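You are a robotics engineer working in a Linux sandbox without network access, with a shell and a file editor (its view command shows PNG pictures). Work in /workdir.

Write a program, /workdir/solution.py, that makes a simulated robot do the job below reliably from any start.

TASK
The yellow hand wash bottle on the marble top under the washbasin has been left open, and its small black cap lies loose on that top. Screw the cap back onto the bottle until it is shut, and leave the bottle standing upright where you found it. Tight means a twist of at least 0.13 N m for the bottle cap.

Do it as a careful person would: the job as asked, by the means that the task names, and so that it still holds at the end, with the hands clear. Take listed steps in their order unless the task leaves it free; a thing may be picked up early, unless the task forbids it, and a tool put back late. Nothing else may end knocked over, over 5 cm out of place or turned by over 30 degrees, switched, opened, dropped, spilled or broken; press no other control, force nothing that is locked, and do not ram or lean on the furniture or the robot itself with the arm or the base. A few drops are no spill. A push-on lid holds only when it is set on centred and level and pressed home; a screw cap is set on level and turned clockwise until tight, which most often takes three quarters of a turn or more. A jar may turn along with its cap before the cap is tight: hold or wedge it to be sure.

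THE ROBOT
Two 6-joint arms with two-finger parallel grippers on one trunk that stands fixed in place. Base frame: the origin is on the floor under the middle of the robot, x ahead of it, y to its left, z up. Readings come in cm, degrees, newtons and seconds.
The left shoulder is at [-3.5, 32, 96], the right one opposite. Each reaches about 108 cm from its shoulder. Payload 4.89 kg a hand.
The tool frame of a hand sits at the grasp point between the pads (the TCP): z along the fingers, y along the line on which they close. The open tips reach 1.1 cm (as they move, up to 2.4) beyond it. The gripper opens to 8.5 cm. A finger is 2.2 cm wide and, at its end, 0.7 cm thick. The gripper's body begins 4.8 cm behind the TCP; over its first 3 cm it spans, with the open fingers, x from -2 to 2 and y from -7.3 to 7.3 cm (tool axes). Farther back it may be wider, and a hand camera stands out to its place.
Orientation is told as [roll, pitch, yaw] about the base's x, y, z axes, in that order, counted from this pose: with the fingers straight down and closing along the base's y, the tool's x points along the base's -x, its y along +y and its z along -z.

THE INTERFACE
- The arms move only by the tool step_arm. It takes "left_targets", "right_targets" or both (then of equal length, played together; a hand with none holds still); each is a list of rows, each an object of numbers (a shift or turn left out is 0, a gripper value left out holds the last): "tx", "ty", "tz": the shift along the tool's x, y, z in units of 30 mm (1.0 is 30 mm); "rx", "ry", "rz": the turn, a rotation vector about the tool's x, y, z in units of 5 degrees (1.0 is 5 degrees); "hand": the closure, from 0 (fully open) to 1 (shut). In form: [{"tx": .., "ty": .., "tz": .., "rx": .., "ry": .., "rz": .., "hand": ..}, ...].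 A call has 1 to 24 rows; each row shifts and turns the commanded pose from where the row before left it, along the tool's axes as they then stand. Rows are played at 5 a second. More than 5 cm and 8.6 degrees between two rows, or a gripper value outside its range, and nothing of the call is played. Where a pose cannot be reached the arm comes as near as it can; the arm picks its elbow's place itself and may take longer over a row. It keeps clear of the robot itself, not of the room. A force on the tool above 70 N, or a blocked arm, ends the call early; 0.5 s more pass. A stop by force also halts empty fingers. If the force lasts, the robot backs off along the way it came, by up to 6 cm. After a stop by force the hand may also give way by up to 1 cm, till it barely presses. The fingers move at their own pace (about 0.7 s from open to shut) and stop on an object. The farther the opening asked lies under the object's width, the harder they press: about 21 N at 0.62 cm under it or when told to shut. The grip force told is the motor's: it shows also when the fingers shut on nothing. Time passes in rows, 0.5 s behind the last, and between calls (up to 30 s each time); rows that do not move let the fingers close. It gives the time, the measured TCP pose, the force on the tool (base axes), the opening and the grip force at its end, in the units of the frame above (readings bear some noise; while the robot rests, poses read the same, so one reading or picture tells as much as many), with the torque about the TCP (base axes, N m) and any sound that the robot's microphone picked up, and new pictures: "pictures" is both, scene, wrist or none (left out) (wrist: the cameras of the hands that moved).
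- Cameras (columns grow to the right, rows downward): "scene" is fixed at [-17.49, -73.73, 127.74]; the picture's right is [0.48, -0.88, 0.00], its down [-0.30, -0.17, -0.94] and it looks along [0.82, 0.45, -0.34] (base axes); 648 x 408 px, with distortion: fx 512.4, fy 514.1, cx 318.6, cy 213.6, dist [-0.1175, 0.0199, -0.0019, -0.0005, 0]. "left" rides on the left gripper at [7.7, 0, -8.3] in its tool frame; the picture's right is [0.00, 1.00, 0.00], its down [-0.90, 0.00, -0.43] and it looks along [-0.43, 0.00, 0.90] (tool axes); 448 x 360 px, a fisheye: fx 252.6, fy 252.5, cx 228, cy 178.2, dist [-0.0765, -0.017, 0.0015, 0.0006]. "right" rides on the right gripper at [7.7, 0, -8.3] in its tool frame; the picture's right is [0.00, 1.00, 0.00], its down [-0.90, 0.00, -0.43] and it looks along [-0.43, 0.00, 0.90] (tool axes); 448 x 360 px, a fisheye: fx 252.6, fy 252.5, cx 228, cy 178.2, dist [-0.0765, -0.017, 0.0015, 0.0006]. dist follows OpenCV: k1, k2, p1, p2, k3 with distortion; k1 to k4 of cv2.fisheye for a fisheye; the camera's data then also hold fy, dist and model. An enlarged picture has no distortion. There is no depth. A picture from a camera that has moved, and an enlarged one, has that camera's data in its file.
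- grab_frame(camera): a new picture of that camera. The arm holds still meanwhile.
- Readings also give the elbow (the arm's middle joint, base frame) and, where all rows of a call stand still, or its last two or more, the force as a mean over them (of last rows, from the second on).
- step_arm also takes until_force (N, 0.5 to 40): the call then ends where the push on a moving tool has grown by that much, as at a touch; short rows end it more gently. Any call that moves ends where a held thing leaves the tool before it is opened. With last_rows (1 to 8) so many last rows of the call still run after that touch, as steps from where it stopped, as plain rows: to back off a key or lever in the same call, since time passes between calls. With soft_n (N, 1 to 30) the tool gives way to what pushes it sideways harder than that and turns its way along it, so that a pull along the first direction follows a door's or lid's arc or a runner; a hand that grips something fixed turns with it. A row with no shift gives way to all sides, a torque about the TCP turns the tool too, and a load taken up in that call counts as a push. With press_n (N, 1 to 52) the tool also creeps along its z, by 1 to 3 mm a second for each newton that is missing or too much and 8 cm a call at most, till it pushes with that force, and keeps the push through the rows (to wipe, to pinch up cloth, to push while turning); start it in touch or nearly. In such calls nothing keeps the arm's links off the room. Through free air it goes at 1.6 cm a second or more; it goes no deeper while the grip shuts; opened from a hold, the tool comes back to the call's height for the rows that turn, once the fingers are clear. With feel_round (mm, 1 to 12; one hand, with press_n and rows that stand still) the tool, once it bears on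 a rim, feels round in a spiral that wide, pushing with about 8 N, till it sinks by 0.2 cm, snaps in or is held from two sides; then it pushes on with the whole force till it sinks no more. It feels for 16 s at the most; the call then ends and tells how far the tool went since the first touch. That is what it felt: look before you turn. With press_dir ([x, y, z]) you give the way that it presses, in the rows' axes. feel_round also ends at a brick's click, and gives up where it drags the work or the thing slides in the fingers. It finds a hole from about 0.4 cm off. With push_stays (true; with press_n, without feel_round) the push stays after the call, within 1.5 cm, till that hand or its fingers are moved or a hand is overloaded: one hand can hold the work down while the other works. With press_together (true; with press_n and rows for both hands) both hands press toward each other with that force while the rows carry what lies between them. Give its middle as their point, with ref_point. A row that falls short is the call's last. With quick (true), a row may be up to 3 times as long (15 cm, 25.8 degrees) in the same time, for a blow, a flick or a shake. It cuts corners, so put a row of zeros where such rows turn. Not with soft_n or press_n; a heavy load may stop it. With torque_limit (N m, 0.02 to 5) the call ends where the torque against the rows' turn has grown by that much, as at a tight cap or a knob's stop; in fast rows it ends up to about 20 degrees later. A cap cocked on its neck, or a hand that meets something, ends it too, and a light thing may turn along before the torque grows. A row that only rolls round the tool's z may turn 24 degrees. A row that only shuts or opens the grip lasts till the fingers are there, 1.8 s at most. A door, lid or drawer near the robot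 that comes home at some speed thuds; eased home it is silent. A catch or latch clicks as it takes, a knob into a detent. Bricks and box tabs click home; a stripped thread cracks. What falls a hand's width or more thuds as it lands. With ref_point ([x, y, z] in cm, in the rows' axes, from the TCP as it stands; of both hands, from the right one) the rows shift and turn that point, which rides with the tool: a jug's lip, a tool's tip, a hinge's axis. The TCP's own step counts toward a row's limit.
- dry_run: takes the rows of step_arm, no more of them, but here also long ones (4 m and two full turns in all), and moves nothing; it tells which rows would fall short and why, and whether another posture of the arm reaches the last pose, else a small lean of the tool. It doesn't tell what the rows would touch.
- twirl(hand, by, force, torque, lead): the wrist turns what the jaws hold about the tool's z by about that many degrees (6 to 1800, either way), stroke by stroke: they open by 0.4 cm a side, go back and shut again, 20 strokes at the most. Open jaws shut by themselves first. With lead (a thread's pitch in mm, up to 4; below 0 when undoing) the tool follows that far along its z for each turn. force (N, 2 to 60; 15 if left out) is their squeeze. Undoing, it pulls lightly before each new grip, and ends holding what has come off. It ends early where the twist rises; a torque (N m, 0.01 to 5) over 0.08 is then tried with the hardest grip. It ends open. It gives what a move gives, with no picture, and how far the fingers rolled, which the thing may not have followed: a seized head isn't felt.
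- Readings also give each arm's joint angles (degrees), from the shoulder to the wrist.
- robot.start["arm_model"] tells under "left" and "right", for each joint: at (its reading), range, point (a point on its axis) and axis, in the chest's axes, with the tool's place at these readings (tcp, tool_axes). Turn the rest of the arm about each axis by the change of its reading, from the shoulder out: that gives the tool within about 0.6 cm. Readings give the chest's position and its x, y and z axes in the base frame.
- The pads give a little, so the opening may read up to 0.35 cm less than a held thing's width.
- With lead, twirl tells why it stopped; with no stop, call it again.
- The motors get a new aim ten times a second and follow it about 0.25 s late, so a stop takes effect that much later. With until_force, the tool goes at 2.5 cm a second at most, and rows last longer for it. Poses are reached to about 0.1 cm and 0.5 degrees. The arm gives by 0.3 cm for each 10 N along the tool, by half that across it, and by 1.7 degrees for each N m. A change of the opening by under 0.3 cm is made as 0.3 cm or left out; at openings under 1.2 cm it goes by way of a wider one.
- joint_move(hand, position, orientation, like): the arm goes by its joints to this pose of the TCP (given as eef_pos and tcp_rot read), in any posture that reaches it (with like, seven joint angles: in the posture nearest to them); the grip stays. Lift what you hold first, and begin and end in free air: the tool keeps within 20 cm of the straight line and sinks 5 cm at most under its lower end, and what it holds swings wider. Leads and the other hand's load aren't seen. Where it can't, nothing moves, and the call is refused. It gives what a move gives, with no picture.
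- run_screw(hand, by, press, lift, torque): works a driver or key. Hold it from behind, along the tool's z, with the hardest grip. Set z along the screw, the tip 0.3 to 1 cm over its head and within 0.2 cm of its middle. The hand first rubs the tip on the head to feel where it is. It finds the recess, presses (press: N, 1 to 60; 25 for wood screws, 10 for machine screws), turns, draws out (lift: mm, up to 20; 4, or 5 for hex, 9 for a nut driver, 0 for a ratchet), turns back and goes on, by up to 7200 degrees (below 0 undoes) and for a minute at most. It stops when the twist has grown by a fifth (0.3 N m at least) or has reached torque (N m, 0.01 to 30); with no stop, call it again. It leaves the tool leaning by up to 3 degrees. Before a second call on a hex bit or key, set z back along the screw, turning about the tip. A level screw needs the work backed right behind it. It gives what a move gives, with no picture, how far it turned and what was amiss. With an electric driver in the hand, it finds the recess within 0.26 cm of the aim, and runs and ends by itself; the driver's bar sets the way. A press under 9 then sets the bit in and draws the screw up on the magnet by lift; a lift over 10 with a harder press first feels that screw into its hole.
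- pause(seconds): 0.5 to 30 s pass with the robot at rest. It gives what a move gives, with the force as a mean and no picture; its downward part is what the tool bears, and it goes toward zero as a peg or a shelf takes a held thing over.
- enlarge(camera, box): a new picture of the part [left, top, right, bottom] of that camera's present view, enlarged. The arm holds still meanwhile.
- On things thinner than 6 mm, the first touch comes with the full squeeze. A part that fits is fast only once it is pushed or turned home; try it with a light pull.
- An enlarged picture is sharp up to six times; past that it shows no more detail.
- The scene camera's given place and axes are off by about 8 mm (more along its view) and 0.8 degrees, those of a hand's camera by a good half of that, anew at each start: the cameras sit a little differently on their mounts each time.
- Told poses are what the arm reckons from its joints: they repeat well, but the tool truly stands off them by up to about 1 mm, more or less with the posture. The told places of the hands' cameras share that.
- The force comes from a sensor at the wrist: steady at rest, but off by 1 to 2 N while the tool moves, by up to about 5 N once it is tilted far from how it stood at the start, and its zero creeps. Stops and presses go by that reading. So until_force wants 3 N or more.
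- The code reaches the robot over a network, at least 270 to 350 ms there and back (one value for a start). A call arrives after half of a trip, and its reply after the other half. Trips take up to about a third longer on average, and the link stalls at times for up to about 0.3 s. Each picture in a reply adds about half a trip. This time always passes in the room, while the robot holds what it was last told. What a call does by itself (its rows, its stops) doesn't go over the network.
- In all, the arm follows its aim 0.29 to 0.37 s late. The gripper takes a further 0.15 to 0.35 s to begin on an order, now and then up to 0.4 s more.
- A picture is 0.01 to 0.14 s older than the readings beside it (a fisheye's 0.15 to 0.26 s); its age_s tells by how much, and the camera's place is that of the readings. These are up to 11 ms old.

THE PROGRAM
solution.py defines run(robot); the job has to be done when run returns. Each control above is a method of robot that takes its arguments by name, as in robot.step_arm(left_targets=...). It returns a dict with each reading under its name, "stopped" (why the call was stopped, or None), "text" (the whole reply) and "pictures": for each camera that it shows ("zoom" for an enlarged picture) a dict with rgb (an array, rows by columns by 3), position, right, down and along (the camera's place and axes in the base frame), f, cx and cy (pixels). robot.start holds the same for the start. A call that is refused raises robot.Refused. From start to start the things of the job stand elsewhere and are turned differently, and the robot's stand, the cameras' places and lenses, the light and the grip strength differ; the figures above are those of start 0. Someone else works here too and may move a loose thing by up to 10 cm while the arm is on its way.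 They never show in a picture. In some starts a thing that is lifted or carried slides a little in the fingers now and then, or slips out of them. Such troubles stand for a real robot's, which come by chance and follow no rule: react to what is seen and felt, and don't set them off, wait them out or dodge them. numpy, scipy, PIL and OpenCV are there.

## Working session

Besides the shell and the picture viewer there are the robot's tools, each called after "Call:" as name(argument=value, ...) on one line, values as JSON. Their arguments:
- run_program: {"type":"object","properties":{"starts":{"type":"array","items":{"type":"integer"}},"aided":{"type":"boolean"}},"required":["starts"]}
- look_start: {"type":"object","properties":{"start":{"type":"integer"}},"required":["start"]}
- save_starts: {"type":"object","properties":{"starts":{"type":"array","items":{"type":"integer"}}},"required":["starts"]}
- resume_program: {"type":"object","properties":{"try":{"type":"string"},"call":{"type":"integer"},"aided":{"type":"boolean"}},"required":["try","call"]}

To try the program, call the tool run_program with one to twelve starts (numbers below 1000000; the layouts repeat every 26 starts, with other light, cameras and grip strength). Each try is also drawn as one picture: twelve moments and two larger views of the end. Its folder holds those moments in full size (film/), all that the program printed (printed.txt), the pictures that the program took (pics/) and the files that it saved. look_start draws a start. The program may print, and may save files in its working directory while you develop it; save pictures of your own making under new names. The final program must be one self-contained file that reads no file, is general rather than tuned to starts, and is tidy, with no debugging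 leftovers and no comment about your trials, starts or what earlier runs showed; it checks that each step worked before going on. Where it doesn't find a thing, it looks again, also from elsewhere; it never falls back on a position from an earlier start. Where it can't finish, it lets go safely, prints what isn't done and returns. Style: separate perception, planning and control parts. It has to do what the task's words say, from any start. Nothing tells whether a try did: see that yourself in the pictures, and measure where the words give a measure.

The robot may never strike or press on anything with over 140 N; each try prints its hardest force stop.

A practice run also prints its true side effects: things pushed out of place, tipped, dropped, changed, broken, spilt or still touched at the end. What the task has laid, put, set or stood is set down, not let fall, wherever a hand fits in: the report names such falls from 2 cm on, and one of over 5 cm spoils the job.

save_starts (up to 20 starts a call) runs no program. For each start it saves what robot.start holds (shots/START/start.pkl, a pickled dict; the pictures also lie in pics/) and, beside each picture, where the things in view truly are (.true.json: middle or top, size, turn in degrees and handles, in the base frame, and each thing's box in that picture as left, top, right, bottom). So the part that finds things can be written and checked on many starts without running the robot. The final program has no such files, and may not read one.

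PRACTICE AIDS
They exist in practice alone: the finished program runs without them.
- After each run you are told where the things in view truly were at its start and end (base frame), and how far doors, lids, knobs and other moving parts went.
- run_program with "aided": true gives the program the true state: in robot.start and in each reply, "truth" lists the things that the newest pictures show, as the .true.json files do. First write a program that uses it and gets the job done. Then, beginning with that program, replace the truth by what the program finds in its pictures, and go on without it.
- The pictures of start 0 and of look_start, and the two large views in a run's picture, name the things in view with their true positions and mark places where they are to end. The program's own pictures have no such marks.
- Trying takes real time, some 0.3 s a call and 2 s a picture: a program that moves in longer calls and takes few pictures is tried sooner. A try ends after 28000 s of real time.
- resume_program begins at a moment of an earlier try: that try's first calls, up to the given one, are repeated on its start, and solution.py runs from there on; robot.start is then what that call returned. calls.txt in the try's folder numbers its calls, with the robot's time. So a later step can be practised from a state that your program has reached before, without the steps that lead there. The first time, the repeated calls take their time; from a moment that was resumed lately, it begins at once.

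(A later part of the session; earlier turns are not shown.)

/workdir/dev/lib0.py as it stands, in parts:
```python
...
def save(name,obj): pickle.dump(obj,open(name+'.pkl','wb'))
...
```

```bash
cd /workdir; cat dev/src/40_job.py
```

```text
# ======================================================================================
# The job
# ======================================================================================

TIGHT_TORQUE = 0.17                   # accepted as tight, with room for the sensor's error
AIMED_TORQUE = 0.2
FIRST_TURN = 180.0                    # from here on the thread carries the bottle
LEAST_TURN = 240.0                    # a cap that is tight sooner sits cocked on its thread
CAP_WIDTHS = (2.2, 2.7)
NECK_OR_CAP_WIDTHS = (1.6, 2.8)
BODY_WIDTHS = (4.3, 5.1)
LOADED_SPEED = 6.0


class Job:
    """The steps of the job, and what is known about the washstand, the bottle and the cap."""

    def __init__(self, robot):
        self.robot = robot
        self.hands = {side: Hand(robot, side) for side in ("left", "right")}
        self.capper = self.holder = None
        self.stand = self.bottle = self.cap = self.home = None
        self.cap_is_on = False
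        self.turned = 0.0

    def do(self):
        undone = []
        if not self.persist(self.close_bottle, attempts=10):
            undone.append("the cap is not tight" if self.cap_is_on else "the cap is not on the bottle")
        if self.home is not None and not self.persist(self.put_bottle_back, attempts=6):
            undone.append("the bottle was not seen standing upright at its place")
        if self.stand is not None and not self.persist(self.clear_hands, attempts=2):
            undone.append("the hands are not drawn back")
        print(f"Not done: {'; '.join(undone)}." if undone else "The bottle is shut and stands at its place.")

    def persist(self, step, attempts):
        """Tries a step until it works; each try goes on from where things then stand."""
        for attempt in range(attempts):
            try:
                step(look_again=attempt > 0)
                return True
            except (Setback, self.robot.Refused) as setback:
                print(f"Setback: {setback}.")
                if isinstance(setback, Impasse):
                    break
        return False

    def close_bottle(self, look_again):
        if self.stand is None:
            self.survey()
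        if look_again or self.bottle is None or self.cap is None:
            self.search(*([BOTTLE] if self.cap_is_on else [BOTTLE, CAP]))
        if not self.cap_is_on:
            if look_again:
                self.right_cap()
            self.put_cap_on()
        self.tighten()

    def put_bottle_back(self, look_again):
        if look_again:
            self.search(BOTTLE)
        self.carry_bottle(eased_spot(self.stand, self.home))

    def clear_hands(self, look_again):
        for hand in self.hands.values():
            if look_again:
                hand.back_off(max(hand.opening, PINCH_OPENING), 4.0)
            self.park(hand)

    # ---------------------------------------- looking

    def masked(self, view):
        view.mask_spheres(np.vstack([hand.spheres() for hand in self.hands.values()]))
        return view

    def survey(self):
        """Finds the washstand and roughly the things on it, and brings the hands out into free air."""
        views = [self.masked(View(picture)) for picture in self.robot.start["pictures"].values()]
        turns = [0.0, 60.0, -120.0, 60.0]
        while (stand := find_washstand(views)) is None:
            if not turns:
                raise Impasse("the washstand is not to be seen")
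            turn = turns.pop(0)
            for hand in self.hands.values():
                hand.feel(shifted(hand.aim, (min(40.0 - hand.aim[0], -1.0), 0.0, 0.0)), speed=2.4)
                hand.move(shifted(hand.aim, turn=turn))
            views += [self.masked(hand.picture()) for hand in self.hands.values()]
        self.stand, self.bottle, self.cap = stand, find_thing(views, stand, BOTTLE), find_thing(views, stand, CAP)
        for hand in self.hands.values():
            hand.move(plan_way_out(hand.model, stand, hand.aim), speed=6.0)

    def search(self, *shapes):
        """Looks at the top from one lookout after another until these things have been seen."""
        missing = set(shapes)
        for pose in survey_poses(self.stand):
            able = [hand for hand in self.hands.values()
                    if Obstacles(self.stand).clearance(hand.model, pose[None], hand.opening) > 1.5]
            if able:
                hand = min(able, key=lambda hand: np.linalg.norm(hand.aim[:3] - pose[:3]))
                self.park(self.other(hand))
                self.travel(hand, pose)
                view = self.masked(hand.picture())
                missing -= self.glance(view)
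                if CAP in missing and (spot := spot_fallen_cap(view, self.stand)) is not None:
                    self.cap, missing = spot, missing - {CAP}
            if not missing:
                return
        raise Impasse(f"the {missing.pop().name} is not to be seen on the top")

    def glance(self, view):
        """Brings the places of bottle and cap up to date from a view; tells which of them it shows."""
        bottle = locate(view, self.stand, BOTTLE, self.bottle)
        cap = None if self.cap_is_on else locate(view, self.stand, CAP, self.cap)
        self.bottle = self.bottle if bottle is None else bottle
        self.cap = self.cap if cap is None else cap
        return {shape for shape, place in ((BOTTLE, bottle), (CAP, cap)) if place is not None}

    def look_at(self, *shapes):
        """Takes the capper's camera to where it has these things in plain view, and finds them."""
        hand = self.capper
        things = [(shape, self.bottle if shape is BOTTLE else self.cap) for shape in shapes]
        pose = plan_view(hand.model, hand.camera, self.stand, things)
        if pose is None:
            raise Setback("there is no place to look from")
        hand.set_opening(PINCH_OPENING)
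        self.travel(hand, pose)
        view = self.masked(hand.picture())
        for shape in set(shapes) - self.glance(view):
            raise Setback(f"the {shape.name} is no longer where it was")
        return view

    def check_bottle(self, hand):
        """Looks once more before the hand closes in, allowing for a camera that has not been calibrated."""
        leeway = 0.3 if hand is self.capper else 0.5
        if not is_still_there(self.masked(hand.picture()), self.stand, BOTTLE, self.bottle, leeway):
            raise Setback("the bottle is no longer where it was")

    # ---------------------------------------- getting about

    def other(self, hand):
        return next(other for other in self.hands.values() if other is not hand)

    def travel(self, hand, goal, margin=2.0, **pace):
        if np.abs(goal - hand.aim).max() < 0.01:
            return
        obstacles = Obstacles(self.stand, self.bottle, self.cap, self.other(hand).spheres())
        route = plan_route(hand.model, obstacles, hand.aim, goal, hand.opening, margin)
        if route is None:
            raise Setback(f"there is no free way for the {hand.side} hand")
        hand.move(*route, **pace)

    def park(self, hand):
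        pose = plan_parking(hand.model, self.other(hand).model, self.stand)
        if pose is None:
            raise Setback(f"there is no place to park the {hand.side} hand")
        self.travel(hand, pose)

    # ---------------------------------------- taking the cap

    def plan(self, cap):
        arms = {side: hand.model for side, hand in self.hands.items()}
        return plan_work(arms, self.stand, self.bottle, cap, self.capper and self.capper.side)

    def hands_for_cap(self):
        """Both hands: first the capper or, while there is none, the one whose shoulder is nearer to the cap."""
        return sorted(self.hands.values(),
                      key=lambda hand: (hand is not self.capper, np.linalg.norm(hand.model.base[:2] - self.cap)))

    def give_cap_to(self, hand):
        """Makes this hand the capper and takes the other out of its way."""
        self.capper, self.holder = hand, self.other(hand)
        self.park(self.holder)

    def put_cap_on(self):
        """Brings the bottle within reach if it is not, takes the cap and sets it on the neck."""
        for _ in range(8):
            plan = self.plan(self.cap)
            self.give_cap_to(self.hands_for_cap()[0] if plan is None else self.hands[plan.capper])
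            if not self.capper.cap_sightings:
                self.calibrate_from_above()
            elif plan is None:
                break
            elif plan.capping_spot is not self.bottle:
                self.carry_bottle(plan.capping_spot)
            elif not self.capper.is_calibrated:
                self.calibrate_close_by()
            else:
                return self.fetch_and_set_cap()
        raise Setback("no way was found to bring cap and bottle together")

    def sight_cap(self, height, yaw):
        """Sights the cap from straight above; None if it does not show clearly."""
        hand = self.capper
        self.travel(hand, make_pose([*self.cap, height], yaw))
        view = hand.close_up(CAP, at_height(self.cap, TOP_Z), 0.7 if hand.cap_sightings else 1.8)
        return sight_lying_cap(view, self.stand, self.cap)

    def calibrate(self, height, yaws):
        """Finds how the capper's camera sits on its mount, by sighting the cap from several sides."""
        hand = self.capper
        fresh = [sighting for yaw in yaws if (sighting := self.sight_cap(height, yaw))]
        if len(fresh) < 2:
            raise Setback("the cap is no longer where it was")
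        cap, mount, misfit = fit_mount(hand.cap_sightings + fresh)
        if misfit > 0.04:
            hand.restart_calibration()
            raise Setback("the cap moved while it was looked at")
        self.cap, hand.mount, hand.cap_sightings = cap, mount, hand.cap_sightings + fresh

    def calibrate_from_above(self):
        self.look_at(BOTTLE, CAP)
        self.calibrate(NECK_LOOK_Z, self.capper.model.bearing(self.cap) + np.array([-120.0, 0.0, 120.0]))
        self.stand = fit_washstand([self.look_at(BOTTLE, CAP)], self.stand, (10.0, 6.0, 4.0))[0]

    def calibrate_close_by(self):
        self.calibrate(CAP_LOOK_Z, self.cap_yaws())
        self.capper.is_calibrated = True

    def cap_yaws(self):
        """The least, the best and the greatest yaw at which the fingers get down to the cap."""
        self.look_at(BOTTLE, CAP)
        yaws = plan_cap_grip(self.capper.model, Obstacles(self.stand, self.bottle), self.cap)
        if yaws is None:
            raise Setback("the fingers cannot get at the cap")
        return yaws

    def fetch_and_set_cap(self):
        neck = self.measure_neck()
        least, best, greatest = self.cap_yaws()
        if np.linalg.norm(self.bottle - neck) > 1.0:
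            raise Setback("the bottle is no longer where it was")
        self.bottle = neck
        for yaw in (best, least, greatest):
            if sighting := self.sight_cap(CAP_LOOK_Z, yaw):
                break
        else:
            raise Setback("the cap is no longer where it was")
        self.cap = sighting.foot[:2]
        try:
            self.pick_cap(yaw)
            self.set_cap_on()
        finally:
            if not self.cap_is_on:
                self.lay_cap_down(sighting.foot[:2])

    def pick_cap(self, yaw):
        """Takes the cap from above and checks how it sits in the fingers."""
        hand = self.capper
        hand.move(make_pose([*self.cap, CAP_GRIP_Z + 1.8], yaw), speed=4.0)
        if hand.feel(raised(hand.aim, -1.8), speed=1.5):
            raise Setback("the fingers met something on the way down to the cap")
        hand.grip(*CAP_WIDTHS, gently=True)
        self.cap = None
        hand.move(raised(hand.aim, 1.5), speed=2.0)
        self.held_cap()

    def lay_cap_down(self, near):
        """Puts the cap back on the top, if the capper still has it, and lets go."""
        hand = self.capper
        if CAP_WIDTHS[0] < hand.opening < CAP_WIDTHS[1]:
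            for spot in [*cap_spots(self.stand, self.bottle, near)[:1], near]:
                yaws = plan_cap_grip(hand.model, Obstacles(self.stand, self.bottle), spot)
                if yaws is not None:
                    self.lower_cap(make_pose([*spot, CAP_GRIP_Z], yaws[1]))
                    self.cap = spot
                    break
            else:
                raise Impasse("there is no place to lay the cap down")
        hand.back_off(PINCH_OPENING, 3.0)

    def lower_cap(self, pose):
        """Takes the held cap to a pose on the top, feeling for the top over the last bit."""
        for hand in self.hands.values():
            hand.restart_calibration()
        self.travel(self.capper, raised(pose, 2.5), margin=0.9, speed=LOADED_SPEED)
        self.capper.move(raised(pose, 0.8), speed=3.0)
        if not self.capper.feel(raised(pose, -1.0), force=3.0):
            raise Setback("the cap did not meet the top")

    # ---------------------------------------- righting a fallen cap

    def right_cap(self):
        """Moves and turns the cap, if need be, until it stands lid up where it can be taken from above."""
        laid_axis = np.zeros(3)
        for _ in range(6):
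            axis = self.inspect_cap()
            if axis[2] > 0.5 and self.plan(self.cap) is not None:
                return
            if axis[:2] @ laid_axis[:2] < 0.0:
                axis = -axis
            for spot in cap_spots(self.stand, self.bottle, self.cap):
                move = plan_cap_move(self.capper.model, Obstacles(self.stand, self.bottle), self.cap, axis, spot)
                if move is not None and self.plan(spot) is not None:
                    break
            else:
                raise Impasse("the cap lies where it cannot be brought to the bottle")
            take, lay, laid_axis = move
            self.shift_cap(take, lay)
            self.cap = spot
        raise Setback("the cap does not come to stand upright")

    def inspect_cap(self):
        """Looks at the cap from high up and from close by, brings its place up to date and tells its axis."""
        for hand in self.hands_for_cap():
            if poses := plan_cap_looks(hand.model, Obstacles(self.stand, self.bottle), self.cap):
                break
        else:
            raise Impasse("the cap lies where it cannot be looked at")
        self.give_cap_to(hand)
        hand.set_opening(PINCH_OPENING)
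        views = []
        for pose in poses:
            self.travel(hand, pose)
            views.append(hand.close_up(CAP, at_height(self.cap, TOP_Z), 2.2))
        found = examine_cap(views, self.cap)
        if found is None:
            raise Setback("the cap is no longer where it was")
        self.cap, axis = found
        return axis

    def shift_cap(self, take, lay):
        """Takes the cap in one pose and lays it down in another."""
        hand = self.capper
        self.travel(hand, advanced(take, -3.5))
        try:
            if hand.feel(take, speed=1.5):
                raise Setback("the fingers met something on the way to the cap")
            hand.grip(CAP_WIDTHS[0], 3.0, gently=True)
            self.cap = None
            hand.move(raised(hand.aim, 2.5), speed=3.0)
            self.lower_cap(lay)
        finally:
            hand.back_off(PINCH_OPENING, 3.5)

    # ---------------------------------------- setting the cap on

    def measure_neck(self):
        """Finds the bottle's axis to a fraction of a mm, looking down its flanks from three sides."""
        hand = self.capper
        self.look_at(BOTTLE)
        if not can_screw_at(hand.model, self.stand, self.bottle, WORKING_GAP):
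            raise Setback("the bottle stands where the cap cannot be turned")
        views = []
        for yaw in bottle_viewing_yaws(hand.model, self.stand, self.bottle):
            self.travel(hand, make_pose([*self.bottle, NECK_LOOK_Z], yaw))
            views.append(hand.close_up(BOTTLE, at_height(self.bottle, TOP_Z), 0.7))
        axis = measure_bottle(views, self.bottle)
        if axis is None:
            raise Setback("the bottle's neck could not be measured")
        self.bottle = axis
        self.home = axis if self.home is None else self.home
        return axis

    def held_cap(self):
        """From the TCP to the foot of the cap, as the capper's camera now shows it between the fingers."""
        hand = self.capper
        view = hand.close_up(CAP, hand.pose[:3] - CAP_BELOW_TCP * UP, 1.0)
        offset = measure_held_cap(view, self.stand) if hand.opening > CAP_WIDTHS[0] else None
        if offset is None or abs(offset[0]) > 0.8 or abs(offset[2] - CAP_BELOW_TCP) > 0.8:
            raise Setback("the cap has slipped in the fingers")
        return view.tool @ offset

    def set_cap_on(self):
        """Lowers the cap onto the neck, trying again a little aside until it drops over it."""
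        hand = self.capper
        yaw = min(bottle_viewing_yaws(hand.model, self.stand, self.bottle), key=lambda yaw: abs(yaw - hand.aim[5]))
        self.travel(hand, make_pose([*self.bottle, NECK_LOOK_Z], yaw), speed=LOADED_SPEED)
        self.check_bottle(hand)
        offset, misses = self.held_cap(), []
        for _ in range(20):
            hand.settle(make_pose(at_height(self.bottle + next_try(misses, yaw), NECK_TOP_Z + 0.5) - offset, yaw))
            if not hand.feel(raised(hand.aim, -0.5 - CAP_DROP - 0.7)):
                raise Setback("the cap did not meet the neck")
            offset = self.held_cap()
            foot = hand.pose[:3] + offset
            if foot[2] < NECK_TOP_Z - 0.6 * CAP_DROP:
                self.bottle, self.cap_is_on, self.turned = foot[:2], True, 0.0
                return
            misses.append(foot[:2] - self.bottle)
            hand.move(raised(hand.aim, 0.6), speed=3.0)
        raise Setback("the cap did not drop over the neck")

    # ---------------------------------------- tightening

    def tighten(self):
        """Takes the bottle to where the holder can grip it, if it cannot here, and screws the cap tight."""
        capper, holder = self.capper, self.holder
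        if not CAP_WIDTHS[0] < capper.opening < CAP_WIDTHS[1]:
            self.return_to_bottle()
        try:
            spot = plan_holding_spot(holder.model, capper.model, self.stand, self.bottle)
            if spot is None:
                raise Setback("there is no place where both hands can work on the bottle")
            self.grip_cap_afresh()
            if spot is not self.bottle:
                self.start_thread()
                self.haul(capper, plan_track(self.stand, self.bottle, spot))
                self.grip_cap_afresh()
            self.screw_home()
        finally:
            capper.back_off(PINCH_OPENING, 3.0)

    def return_to_bottle(self):
        """Brings the capper back over the capped bottle after it has had to let go."""
        capper = self.capper
        self.park(self.holder)
        if not can_screw_at(capper.model, self.stand, self.bottle, STAYING_GAP):
            spot = plan_holding_spot(self.holder.model, capper.model, self.stand, self.bottle)
            if spot is None:
                raise Setback("there is no place where both hands can work on the bottle")
            self.carry_bottle(spot)
        self.measure_neck()

    def grip_cap_afresh(self):
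        """Grips the cap on the bottle from above, centred, at the right height and with room to turn it."""
        hand = self.capper
        yaw = hand.model.bearing(self.bottle) + FIRST_TURN / 2
        height = NECK_TOP_Z - CAP_DROP - THREAD_PITCH * min(self.turned / 360.0, 1.0) + CAP_BELOW_TCP
        hand.set_opening(PINCH_OPENING)
        hand.move(make_pose([*self.bottle, hand.aim[2]], yaw))
        if hand.feel(make_pose([*self.bottle, height], yaw), speed=2.0):
            raise Setback("the fingers met something on the way down to the cap")
        hand.settle(hand.aim)
        hand.tare()
        hand.set_opening(0.0)
        if not CAP_WIDTHS[0] < hand.opening < CAP_WIDTHS[1]:
            self.cap_is_on = False
            raise Setback("the cap is not on the bottle")

    def start_thread(self):
        """Gives the cap its first turn, if it has not had it, pressing it onto the thread."""
        hand = self.capper
        turn = FIRST_TURN - self.turned
        if turn > 0:
            end = shifted(hand.aim, -UP * THREAD_PITCH * turn / 360.0, -turn)
            if hand.play(subdivide([hand.aim, end], 1.0, 8.0)[1:], press_n=9.0):
                raise Setback("the cap jammed as it was turned")
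            self.turned += turn
            hand.move(raised(hand.aim, 0.2), speed=1.0)

    def screw_home(self):
        """Holds the bottle with the other hand and turns the cap until it is tight."""
        capper, holder = self.capper, self.holder
        hold = plan_hold(holder.model, capper.model, self.stand, self.bottle, WORKING_GAP)
        if hold is None:
            raise Setback("the bottle cannot be held where it stands")
        holder.set_opening(HOLD_OPENING)
        self.travel(holder, advanced(hold, -7.0))
        try:
            if holder.feel(hold, force=6.0, speed=2.4):
                raise Setback("the holding hand met something on its way in")
            holder.grip(*BODY_WIDTHS)
            self.start_thread()
            self.turned += capper.twirl(450.0, AIMED_TORQUE)
            if self.turned < LEAST_TURN:
                self.turned = max(self.turned + capper.twirl(-self.turned - 30.0, 2 * AIMED_TORQUE), 0.0)
                raise Setback("the cap jammed before it was home, and was undone")
            torque = self.final_twist()
            if torque < TIGHT_TORQUE:
                raise Setback(f"the cap takes only {torque:.2f} N m")
            print(f"The cap is tight at {torque:.2f} N m.")
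        finally:
            capper.set_opening(PINCH_OPENING)
            holder.back_off(HOLD_OPENING, 7.0)

    def final_twist(self):
        """Turns the cap on degree by degree and tells the greatest twist that it stood at rest."""
        hand = self.capper
        free, torques = hand.twist(), []
        hand.grip(*CAP_WIDTHS)
        while len(torques) < 15 and max(torques, default=0.0) < AIMED_TORQUE:
            hand.play([shifted(hand.aim, turn=-1.0)])
            torques.append(hand.twist() - free)
        return max(torques)

    # ---------------------------------------- moving the bottle

    def carry_bottle(self, goal):
        """Takes the bottle by its top to another place, until it is seen standing there."""
        arms = {hand.side: hand.model for hand in (self.capper, self.holder)}
        for _ in range(3):
            self.park(self.holder)
            self.look_at(BOTTLE)
            if np.linalg.norm(self.bottle - goal) < 1.0:
                return
            carry = plan_carry(arms, self.stand, self.bottle, goal, self.cap)
            if carry is None:
                raise Setback("the bottle cannot be carried from where it stands")
            side, grip, track = carry
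            hand = self.hands[side]
            self.park(self.other(hand))
            hand.set_opening(PINCH_OPENING)
            self.travel(hand, advanced(grip, -4.0))
            hand.tare()
            self.check_bottle(hand)
            self.home = self.bottle if self.home is None else self.home
            try:
                if hand.feel(grip, speed=2.4):
                    raise Setback("the fingers met something on the way to the bottle")
                hand.grip(*NECK_OR_CAP_WIDTHS)
                self.haul(hand, track)
            finally:
                hand.back_off(PINCH_OPENING, 4.0)
        raise Setback("the bottle does not stay where it is put")

    def haul(self, hand, track):
        """Lifts the gripped bottle a little, takes it along the track and sets it down."""
        start = hand.aim
        poses = np.array([shifted(start, at_height(xy - track[0], CARRY_LIFT)) for xy in track])
        for way in (poses, poses[::-1]):
            try:
                for leg in np.split(way, range(1, len(way), 2)):
                    hand.move(*leg, speed=LOADED_SPEED if len(leg) > 1 else 2.0)
                    if hand.load() < BOTTLE_WEIGHT / 2:
                        raise Setback("the bottle slid down in the fingers")
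            finally:
                self.bottle = track[0] + (hand.pose - start)[:2]
                is_held = hand.opening > NECK_OR_CAP_WIDTHS[0]
                is_down = not is_held or hand.feel(raised(hand.aim, -CARRY_LIFT - 1.0), force=3.0)
            if is_down and way is poses:
                return
        raise Setback("the bottle found nothing to stand on and was taken back")


def run(robot):
    Job(robot).do()
```

```bash
cd /workdir; cat dev/src/30_control.py; cat dev/base.py; ls dev; cat dev/build.sh; head -30 runs/035_start275/calls.txt
```

```text
# ======================================================================================
# Control
# ======================================================================================

class Hand:
    """Moves one arm through poses, takes pictures with its camera and keeps its latest readings."""

    def __init__(self, robot, side):
        self.robot, self.side = robot, side
        self.model = ArmModel(robot.start, side)
        self.reply = robot.start
        self.aim = np.zeros(6)
        self.aim = self.pose
        self.camera = View(robot.start["pictures"][side], self.pose)
        self.mount = np.zeros(6)
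        self.empty_force = 0.0
        self.restart_calibration()

    def restart_calibration(self):
        """Drops the sightings of the cap, which tell how the camera sits only while the cap lies still."""
        self.cap_sightings, self.is_calibrated = [], False

    def reading(self, name):
        return self.reply[f"{self.side}_{name}"]

    @property
    def pose(self):
        axes = Rotation.from_euler("xyz", self.reading("tcp_rot"), degrees=True).as_matrix() @ FINGERS_DOWN
        return pose_from_axes(self.reading("eef_pos"), axes, self.aim[5])

    @property
    def opening(self):
        return self.reading("gripper_width")

    def spheres(self):
        return self.model.spheres(self.pose, self.opening)[0]

    def step(self, rows, **options):
        self.reply = self.robot.step_arm(**{f"{self.side}_targets": rows}, **options)
        return self.reply["stopped"]

    def rest(self):
        self.reply = self.robot.pause(seconds=0.5)

    def play(self, poses, **options):
        """Plays the poses, one a row; tells why it was stopped, if it was."""
        poses = np.vstack([self.aim, poses])
        axes = tool_axes(poses)
        shifts = np.einsum("nij,ni->nj", axes[:-1], np.diff(poses[:, :3], axis=0)) / 3.0
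        turns = Rotation.from_matrix(axes[:-1].transpose(0, 2, 1) @ axes[1:]).as_rotvec(degrees=True) / 5.0
        rows = [dict(zip(("tx", "ty", "tz", "rx", "ry", "rz"), map(float, row))) for row in np.hstack([shifts, turns])]
        for first in range(0, len(rows), 24):
            stopped = self.step(rows[first:first + 24], **options)
            self.aim = poses[min(first + 24, len(rows))]
            if stopped:
                self.aim = self.pose
                return stopped
        if "press_n" in options:
            self.aim = self.pose
        return None

    def move(self, *waypoints, speed=14.0, turn_speed=38.0):
        """Goes through free air and checks that it arrives."""
        self.check_arrival(self.play(subdivide([self.aim, *waypoints], speed / 5, turn_speed / 5)[1:]))

    def check_arrival(self, stopped):
        error = self.pose - self.aim
        if np.linalg.norm(error[:3]) > 0.3 or np.abs(error[3:]).max() > 1.0:
            self.aim = self.pose
        if stopped or np.linalg.norm(error[:3]) > 1.0 or np.abs(error[3:]).max() > 4.0:
            raise Setback(f"the {self.side} hand did not arrive ({stopped or 'it fell short'})")

    def settle(self, goal):
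        """Comes to rest within 0.3 mm of a nearby pose, if the sticking joints let it."""
        aim = goal
        self.move(aim, aim, speed=4.0)
        for _ in range(8):
            error = at_height((self.pose - goal)[:2], 0.0)
            if np.linalg.norm(error) < 0.03:
                return
            aim = shifted(aim, -0.4 * error)
            self.move(shifted(aim, -0.12 * unit(error)), aim, aim)

    def feel(self, goal, force=4.0, speed=0.8):
        """Goes slowly towards a pose; tells whether it touched something on the way."""
        start = self.aim
        stopped = self.play(subdivide([start, goal], speed / 5, 2.0)[1:], until_force=force)
        if stopped:
            way = goal - start
            self.aim = start + way * ((self.pose - start)[:3] @ way[:3]) / (way[:3] @ way[:3])
        else:
            self.check_arrival(stopped)
        return bool(stopped)

    def set_opening(self, opening):
        if abs(opening - self.opening) > 0.2:
            self.step([{"hand": float(1.0 - opening / FULL_OPENING)}])

    def grip(self, narrowest, widest, gently=False):
        """Shuts the fingers and checks that they hold something of the expected width."""
        self.set_opening(narrowest - 0.15 if gently else 0.0)
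        if not narrowest <= self.opening <= widest:
            raise Setback(f"the {self.side} hand shut to {self.opening:.1f} cm")

    def back_off(self, opening, by):
        """Lets go and draws back along the fingers."""
        self.set_opening(opening)
        self.move(advanced(self.aim, -by), speed=6.0)

    def twirl(self, by, torque):
        """Screws (clockwise above 0) stroke by stroke, up to a torque; tells how far the fingers rolled."""
        lead = np.copysign(10 * THREAD_PITCH, by)
        self.reply = self.robot.twirl(hand=self.side, by=float(by), force=60.0, torque=torque, lead=float(lead))
        self.aim[5] = self.model.bearing(self.pose)
        self.aim = self.pose
        return self.reply["fingers rolled"]

    def twist(self):
        """The torque at rest with which the tool is urged anticlockwise, seen from above."""
        self.rest()
        return self.reading("torque")[2]

    def tare(self):
        """Notes what the force sensor reads while the hand is empty."""
        self.rest()
        self.empty_force = self.reading("mean force")[2]

    def load(self):
        """The weight that the hand has taken on since it was tared."""
        self.rest()
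        return self.empty_force - self.reading("mean force")[2]

    def picture(self):
        self.rest()
        picture = self.robot.grab_frame(camera=self.side)["pictures"][self.side]
        return View(picture, self.pose).mounted(self.mount)

    def close_up(self, shape, foot, margin):
        """An enlarged view that takes in a thing with its foot there, and a margin round it."""
        self.rest()
        corners = [at_height(foot[:2] + ring(shape.radius + margin, 12), foot[2] + z) for z in (0.0, shape.height)]
        pixels = self.camera.mounted(self.mount).carried_to(self.pose).project(np.vstack(corners))
        size = np.array(self.camera.masked.shape[::-1])
        pixels = np.clip(np.nan_to_num(pixels), 0, size)
        half = int(np.clip(np.ptp(pixels, axis=0).max() / 2, 38, size.min() / 2))
        middle = np.clip((pixels.min(axis=0) + pixels.max(axis=0)) // 2, half, size - half)
        box = [int(side) for side in (*(middle - half), *(middle + half))]
        picture = self.robot.enlarge(camera=self.side, box=box)["pictures"]["zoom"]
        return View(picture, self.pose).mounted(self.mount)


import sys,glob,time,os,pickle; sys.path.insert(0,'/workdir/dev')
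from cam import load,truth,room
exec(''.join(open(f).read() for f in sorted(glob.glob('/workdir/dev/src/[0-3]*.py'))))
np.set_printoptions(suppress=True,precision=2,linewidth=220)
SHOTS=sorted((int(s) for s in os.listdir('/workdir/shots') if s.isdigit()),key=lambda s:(s%26,s))
def true_stand(s):
    R,o=room(s%26);return Washstand((o+R@[15.56,19.34,0])[:2],heading_of(R[:,0]))
def start_views(d):
    sp=[]
    for side in ('left','right'):
        A=ArmModel(d,side);sp.append(A.spheres(np.array([*d[side+'_eef_pos'],0,0,0.]),8.5)[0])
    sp=np.vstack(sp);vs=[]
    for k in ('scene','left','right'):
        v=View(d['pictures'][k]);v.mask_spheres(sp);vs.append(v)
    return vs
def readlog(run):
    d='/workdir/runs/'+run if os.path.isdir('/workdir/runs/'+run) else sorted(glob.glob('/workdir/runs/%s*'%run))[-1]
    return pickle.load(open(d+'/log.pkl','rb'))
def shots_of(log):
    """(index, caller, side, picture, pose, opening, truth dict)"""
    out=[];last=log[0][3];tr={}
    for i,(name,k,who,r) in enumerate(log):
        if 'left_tcp_rot' in r: last=r
        for t in r.get('truth') or []:
            if t['name'] in ('hand wash bottle', 'bottle cap'): tr={**tr,('cap' if 'cap' in t['name'] else 'bottle'):t}
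        if name in('grab_frame','enlarge'):
            side=k['camera'];p=r['pictures']['zoom' if name=='enlarge' else side]
            if side=='scene': out.append(dict(i=i,who=who,side=side,p=p,view=View(p),truth=tr,name=name));continue
            ax=Rotation.from_euler('xyz',last[side+'_tcp_rot'],degrees=True).as_matrix()@FINGERS_DOWN
            pose=pose_from_axes(last[side+'_eef_pos'],ax,0.)
            out.append(dict(i=i,who=who,side=side,p=p,pose=pose,opening=last[side+'_gripper_width'],view=View(p,pose),truth=tr,name=name))
    return out
def montage(ims,path='/workdir/dev/a.png',cols=4,h=320):
    ims=[cv2.resize(i,(int(i.shape[1]*h/i.shape[0]),h),interpolation=cv2.INTER_AREA) for i in ims]
    rows=[np.hstack(ims[i:i+cols]) for i in range(0,len(ims),cols)]
    w=max(r.shape[1] for r in rows)
    cv2.imwrite(path,np.vstack([np.pad(r,((0,0),(0,w-r.shape[1]),(0,0))) for r in rows])[...,::-1])
def label(im,text):
    im=im.copy();cv2.putText(im,text,(4,20),0,0.65,(255,0,0),2);return im
def draw(im,pts,col,r=1):
    for u in pts:
        if np.isfinite(u).all(): cv2.circle(im,(int(u[0]*16),int(u[1]*16)),16*r,col,-1,cv2.LINE_AA,4)
    return im
a.png
b.png
ba.py
base.py
build.sh
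c.png
cal4.pkl
calls.py
cam.py
capshots.pkl
checks.pkl
collect.py
d.png
dbg.py
e1.py
e2.py
e3.py
e4.py
e5.py
e6.py
e7.py
e8.py
e9.py
ed.py
endsheet.py
fakeslip.py
final_v30.py
final_v31.py
fine_data.py
fitroom.py
gl_data.py
lib0.py
logger.py
looks.pkl
lookshots.pkl
mont.py
o.txt
pics.py
prof.py
q.py
q2.py
roomdef.py
seat_data.py
sheet.py
sheet2.py
sim.py
src
src_v21
src_v28
src_v29
src_v30
src_v31
tcap.py
tfine.py
tglance.py
tmove.py
toss.py
tossdata.py
tplan.py
tstand.py
undo.py
unwrap.py
v1.py
wire.py
wire2.py
#!/bin/sh
cd /workdir
if [ "$1" = final ]; then cat dev/src/[0-9]*.py > solution.py; else cat dev/src/[0-9]*.py dev/logger.py $1 > solution.py; fi
python -c "import ast;ast.parse(open('solution.py').read())"; wc -l solution.py
1 3.8 s step_arm
2 5.0 s step_arm
3 10.6 s step_arm
4 12.8 s step_arm
5 16.7 s step_arm
6 18.1 s pause
7 18.5 s grab_frame
8 25.6 s step_arm
9 27.6 s step_arm
10 29.0 s pause
11 29.4 s enlarge
12 33.9 s step_arm
13 35.3 s pause
14 35.6 s enlarge
15 40.2 s step_arm
16 41.5 s pause
17 41.9 s enlarge
18 44.7 s step_arm
19 46.1 s pause
20 46.5 s grab_frame
21 52.0 s step_arm
22 53.3 s pause
23 53.7 s grab_frame
24 60.9 s step_arm
25 63.0 s step_arm
26 64.3 s pause
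27 64.7 s enlarge
28 67.2 s step_arm
29 68.5 s pause
30 68.9 s enlarge
```

```bash
cd /workdir; python3 -c "
from PIL import Image
import glob
fs=['027_left','031_left','036_zoom','040_zoom','044_zoom','052_zoom','056_zoom','059_zoom']
ims=[Image.open(f'runs/035_start275/pics/{f}.png').convert('RGB') for f in fs]
print([i.size for i in ims])
W=480;H=400
m=Image.new('RGB',(W*4,H*2))
for k,i in enumerate(ims):
    i=i.copy(); i.thumbnail((W,H)); m.paste(i,((k%4)*W,(k//4)*H))
m.save('/tmp/m275.png')
"
```

```text
[(448, 360), (448, 360), (448, 448), (448, 448), (448, 448), (448, 448), (448, 448), (448, 448)]
```

View /tmp/m275.png

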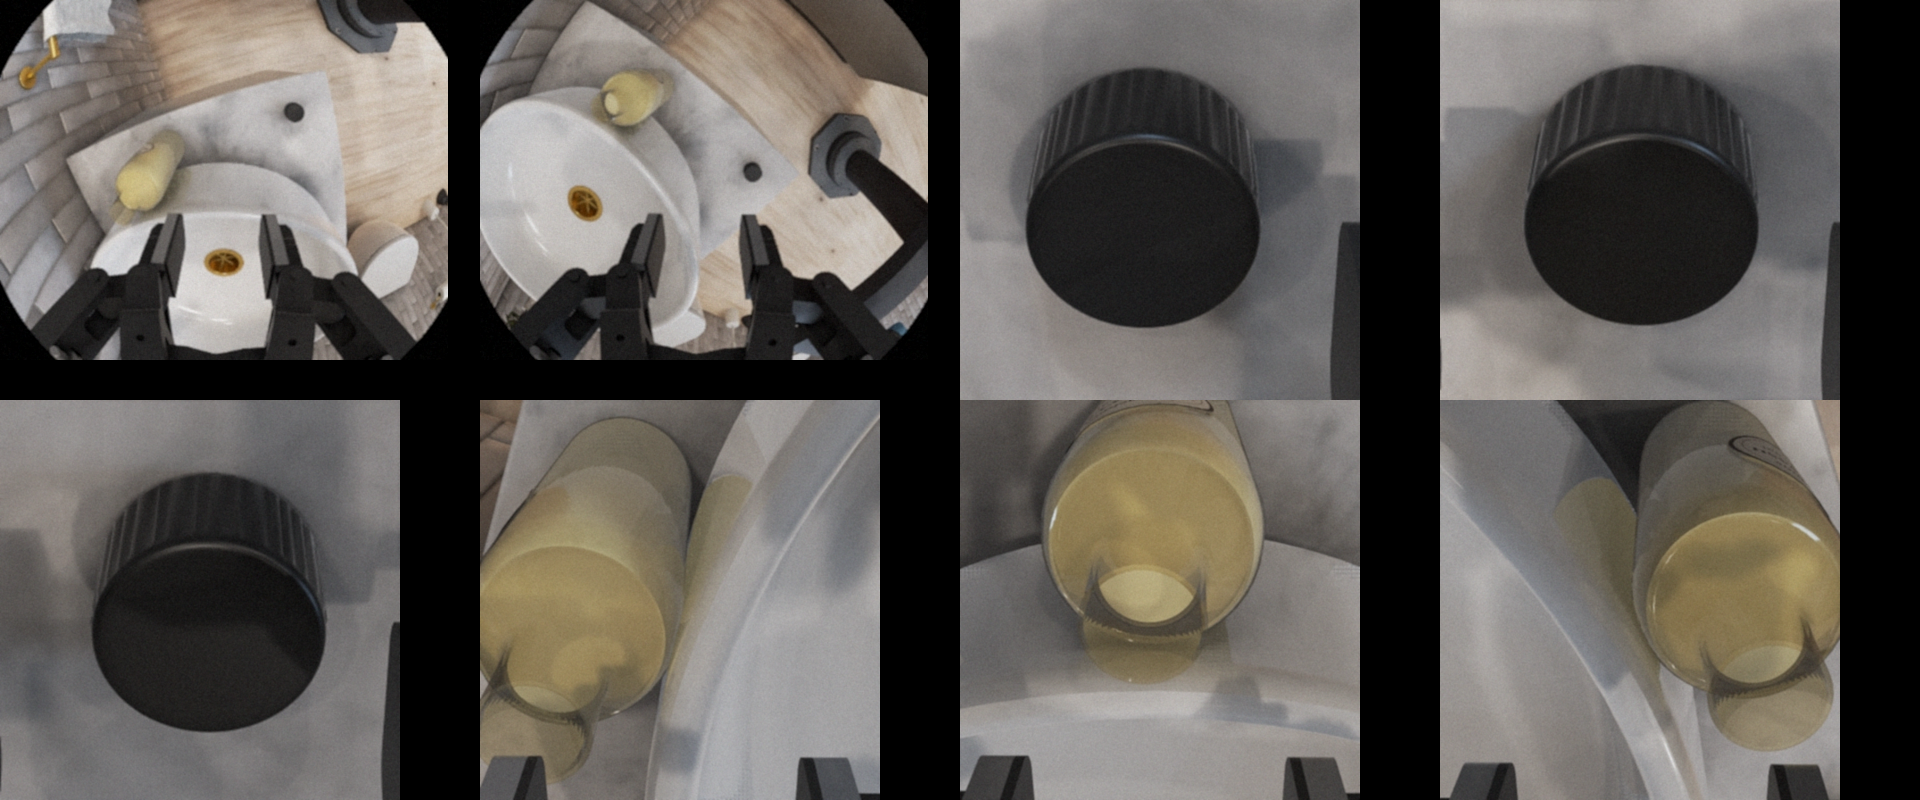

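```bash
cd /workdir; cat runs/035_start275/pics/052_zoom.json; echo; cat runs/035_start275/pics/048_left.json; echo; sed -n 1,40p dev/cam.py; cat dev/tglance.py; cat dev/gl_data.py; cat dev/tfine.py; cat dev/fine_data.py
```

```text
{"position": [74.29, 24.32, 105.51], "right": [-0.3311, 0.9436, -0.0026], "down": [0.8524, 0.3002, 0.4281], "along": [0.4048, 0.1395, -0.9037], "f": 905.2, "cx": 235.8, "cy": 268.2, "age_s": 0.182}
{"position": [82.84, 17.02, 108.45], "right": [-0.9956, -0.0928, 0.0026], "down": [-0.0827, 0.8997, 0.4285], "along": [-0.0422, 0.4265, -0.9036], "f": 252.6, "cx": 228.0, "cy": 178.2, "fy": 252.5, "dist": [-0.0765, -0.017, 0.0015, 0.0006], "model": "fisheye", "age_s": 0.204}
import pickle, json, numpy as np, cv2
def load(s):
    return pickle.load(open(f'/workdir/shots/{s}/start.pkl','rb'))
def truth(s):
    out={}
    for c in ['scene','left','right']:
        for x in json.load(open(f'/workdir/shots/{s}/pics/000_{c}.true.json'))['things']:
            out[x['name']]=x
    return out
def room(s):
    t=truth(s)
    if 'bottle cap' in t:
        c=np.array(t['bottle cap']['centre']); a=np.radians(t['bottle cap']['yaw'])
    else:
        c=np.array(t['tap lever']['centre'])-[31,27.3,0]; a=0
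    R=np.array([[np.cos(a),-np.sin(a),0],[np.sin(a),np.cos(a),0],[0,0,1]])
    return R,np.array([c[0],c[1],0])
def project(p,P):
    P=np.atleast_2d(P)-p['position']
    x,y,z=P@p['right'],P@p['down'],P@p['along']
    f=p['f'];fy=p.get('fy',f);m=p.get('model')
    if m=='fisheye':
        r=np.hypot(x,y);th=np.arctan2(r,z);k=p['dist']
        d=th*(1+k[0]*th**2+k[1]*th**4+k[2]*th**6+k[3]*th**8)/np.maximum(r,1e-9)
        u,v=x*d,y*d
    else:
        u,v=x/z,y/z
        if m=='radial':
            k1,k2,p1,p2,k3=p['dist'];r2=u*u+v*v;s=1+k1*r2+k2*r2**2+k3*r2**3
            u,v=u*s+2*p1*u*v+p2*(r2+2*u*u),v*s+p1*(r2+2*v*v)+2*p2*u*v
    return np.stack([p['cx']+f*u,p['cy']+fy*v],-1)
def ray(p,uv):
    uv=np.atleast_2d(np.array(uv,float));f=p['f'];fy=p.get('fy',f);m=p.get('model')
    K=np.array([[f,0,p['cx']],[0,fy,p['cy']],[0,0,1]])
    if m=='fisheye': n=cv2.fisheye.undistortPoints(uv[:,None],K,np.array(p['dist']))[:,0]
    elif m=='radial': n=cv2.undistortPoints(uv[:,None],K,np.array(p['dist']))[:,0]
    else: n=(uv-[p['cx'],p['cy']])/[f,fy]
    d=n[:,:1]*p['right']+n[:,1:]*p['down']+p['along']
    return d/np.linalg.norm(d,axis=1,keepdims=True)
exec(open('/workdir/dev/gl_data.py').read())
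t0=time.time()
for run,s,v,st,t in glances(sys.argv[1] if len(sys.argv)>1 else '017'):
    out=[]
    for r in (0.3,2.0,8.0):
        es=[locate(v,st,BOTTLE,t+r*heading_vector(a)) for a in (20,200)]
        out.append('%s/%d'%(max([np.linalg.norm(e-t).round(2) for e in es if e is not None],default='-'),sum(e is None for e in es)))
    c=''
    if 'cap' in s['truth'] and s['opening']>3:
        tc=np.array(s['truth']['cap']['centre']);e=locate(v,st,CAP,tc[:2]+.5)
        c=('on' if tc[2]>80 else 'top',None if e is None else (e-tc[:2]).round(2).tolist(),round(best_match(v,st,CAP,tc[:2])[0],2))
    print(run[2:],s['i'],s['who'].split('<')[2][:8],'%.2f %.2f'%(share_in_view(v,st,BOTTLE,t),best_match(v,st,BOTTLE,t)[0]),*out,[int(is_still_there(v,st,BOTTLE,t+r*heading_vector(a))) for r,a in((.3,0),(.3,120),(2,50),(2,230),(5,0),(5,90),(5,180))],c)
print(time.time()-t0)
exec(open('/workdir/dev/base.py').read())
import re
def glances(first='017',step=2.0):
  out=[]
  for d in sorted(glob.glob('/workdir/runs/*/log.pkl')):
    run=d.split('/')[-2]
    if run<first: continue
    log=readlog(run);st=true_stand(int(run.split('start')[1]))
    pr=open(d.replace('log.pkl','printed.txt')).read()
    m=re.findall(r'^cap \[[^\]]*\] \[([^\]]*)\]',pr,re.M) or re.findall(r'^calibrated \[[^\]]*\] \[([^\]]*)\]',pr,re.M)
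    if not m: continue
    mount=np.array(m[-1].split(),float)
    seen=set()
    S=[s for s in shots_of(log) if s['name']=='grab_frame' and s['side']!='scene' and 'fresh_views' not in s['who'] and 'bottle' in s['truth']]
    side=S[-1]['side']
    for s in S:
        key=tuple((s['pose']/step).round())
        if key in seen or s['side']!=side: continue
        seen.add(key)
        v=s['view'].mounted(mount);A=ArmModel(log[0][3],s['side']);v.mask_spheres(A.spheres(s['pose'],s['opening'])[0])
        out.append((run,s,v,st,np.array(s['truth']['bottle']['centre'][:2])))
  return out
exec(open('/workdir/dev/unwrap.py').read().replace("__name__=='__main__'","0"))
np.set_printoptions(precision=3)
ims=[]
for run in sys.argv[1:]:
    log=readlog(run);S=shots_of(log);foot,m=mount_of(run);n=int(sorted(glob.glob('/workdir/runs/%s*'%run))[-1].split('start')[1]);st=true_stand(n)
    B=[s for s in S if 'sight_closely<set_cap_on' in s['who']][:3]
    xy=np.array(B[0]['truth']['bottle']['centre'][:2]);t=time.time()
    print(run,xy,measure_bottle([s['view'].mounted(m) for s in B],xy+[.2,-.1]),time.time()-t)
    for k in range(3): print('    ',measure_bottle([s['view'].mounted(m) for j,s in enumerate(B) if j!=k],xy+[.2,-.1]))
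    for s in S:
        if 'cap_in_hand' in s['who']:
            v=s['view'].mounted(m);o,seen=measure_held_cap(v,st,s['pose'][:3])
            print('  held',s['i'],o,(np.array(s['truth']['cap']['centre'])-[0,0,.7]-s['pose'][:3])@v.tool,seen.found.reshape(4,-1).sum(1),np.abs(seen.misfits(seen.foot)).mean().round(4))
            im=cv2.resize(s['p']['rgb'],None,fx=2,fy=2);im=(255*(im/255.)**.6).astype(np.uint8)
            draw(im,v.project(CAP.outline(v.position,seen.foot,50)[0])*2+.5,(0,255,0),2);draw(im,seen.pixels[seen.found]*2+.5,(255,0,0),2);ims.append(im)
montage(ims[:8],cols=2 if len(ims)<5 else 4,h=700 if len(ims)<5 else 450)
exec(open('/workdir/dev/base.py').read())
np.set_printoptions(precision=3)
def fine_runs(first='017'):
    out=[]
    for d in sorted(glob.glob('/workdir/runs/*/log.pkl')):
        run=d.split('/')[-2]
        if run<first: continue
        cache=d.replace('log.pkl','fine.pkl')
        if not os.path.exists(cache):
            S=[s for s in shots_of(readlog(run)) if s['name']=='enlarge']
            pickle.dump([{k:v for k,v in s.items() if k!='view'} for s in S],open(cache,'wb'))
        S=pickle.load(open(cache,'rb'))
        if not S: continue
        side=S[-1]['side'];S=[s for s in S if s['side']==side]
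        for s in S: s['view']=View(s['p'],s['pose'])
        caps=[s for s in S if 'sight_cap' in s['who']][:6]
        neck=[s for s in S if 'measure_neck' in s['who']][:3]
        held=[s for s in S if 'held_cap' in s['who'] and s['pose'][2]>90]
        if len(caps)==6 and len(neck)==3: out.append(dict(run=run,st=true_stand(int(run.split('start')[1])),caps=caps,neck=neck,held=held))
    return out
```

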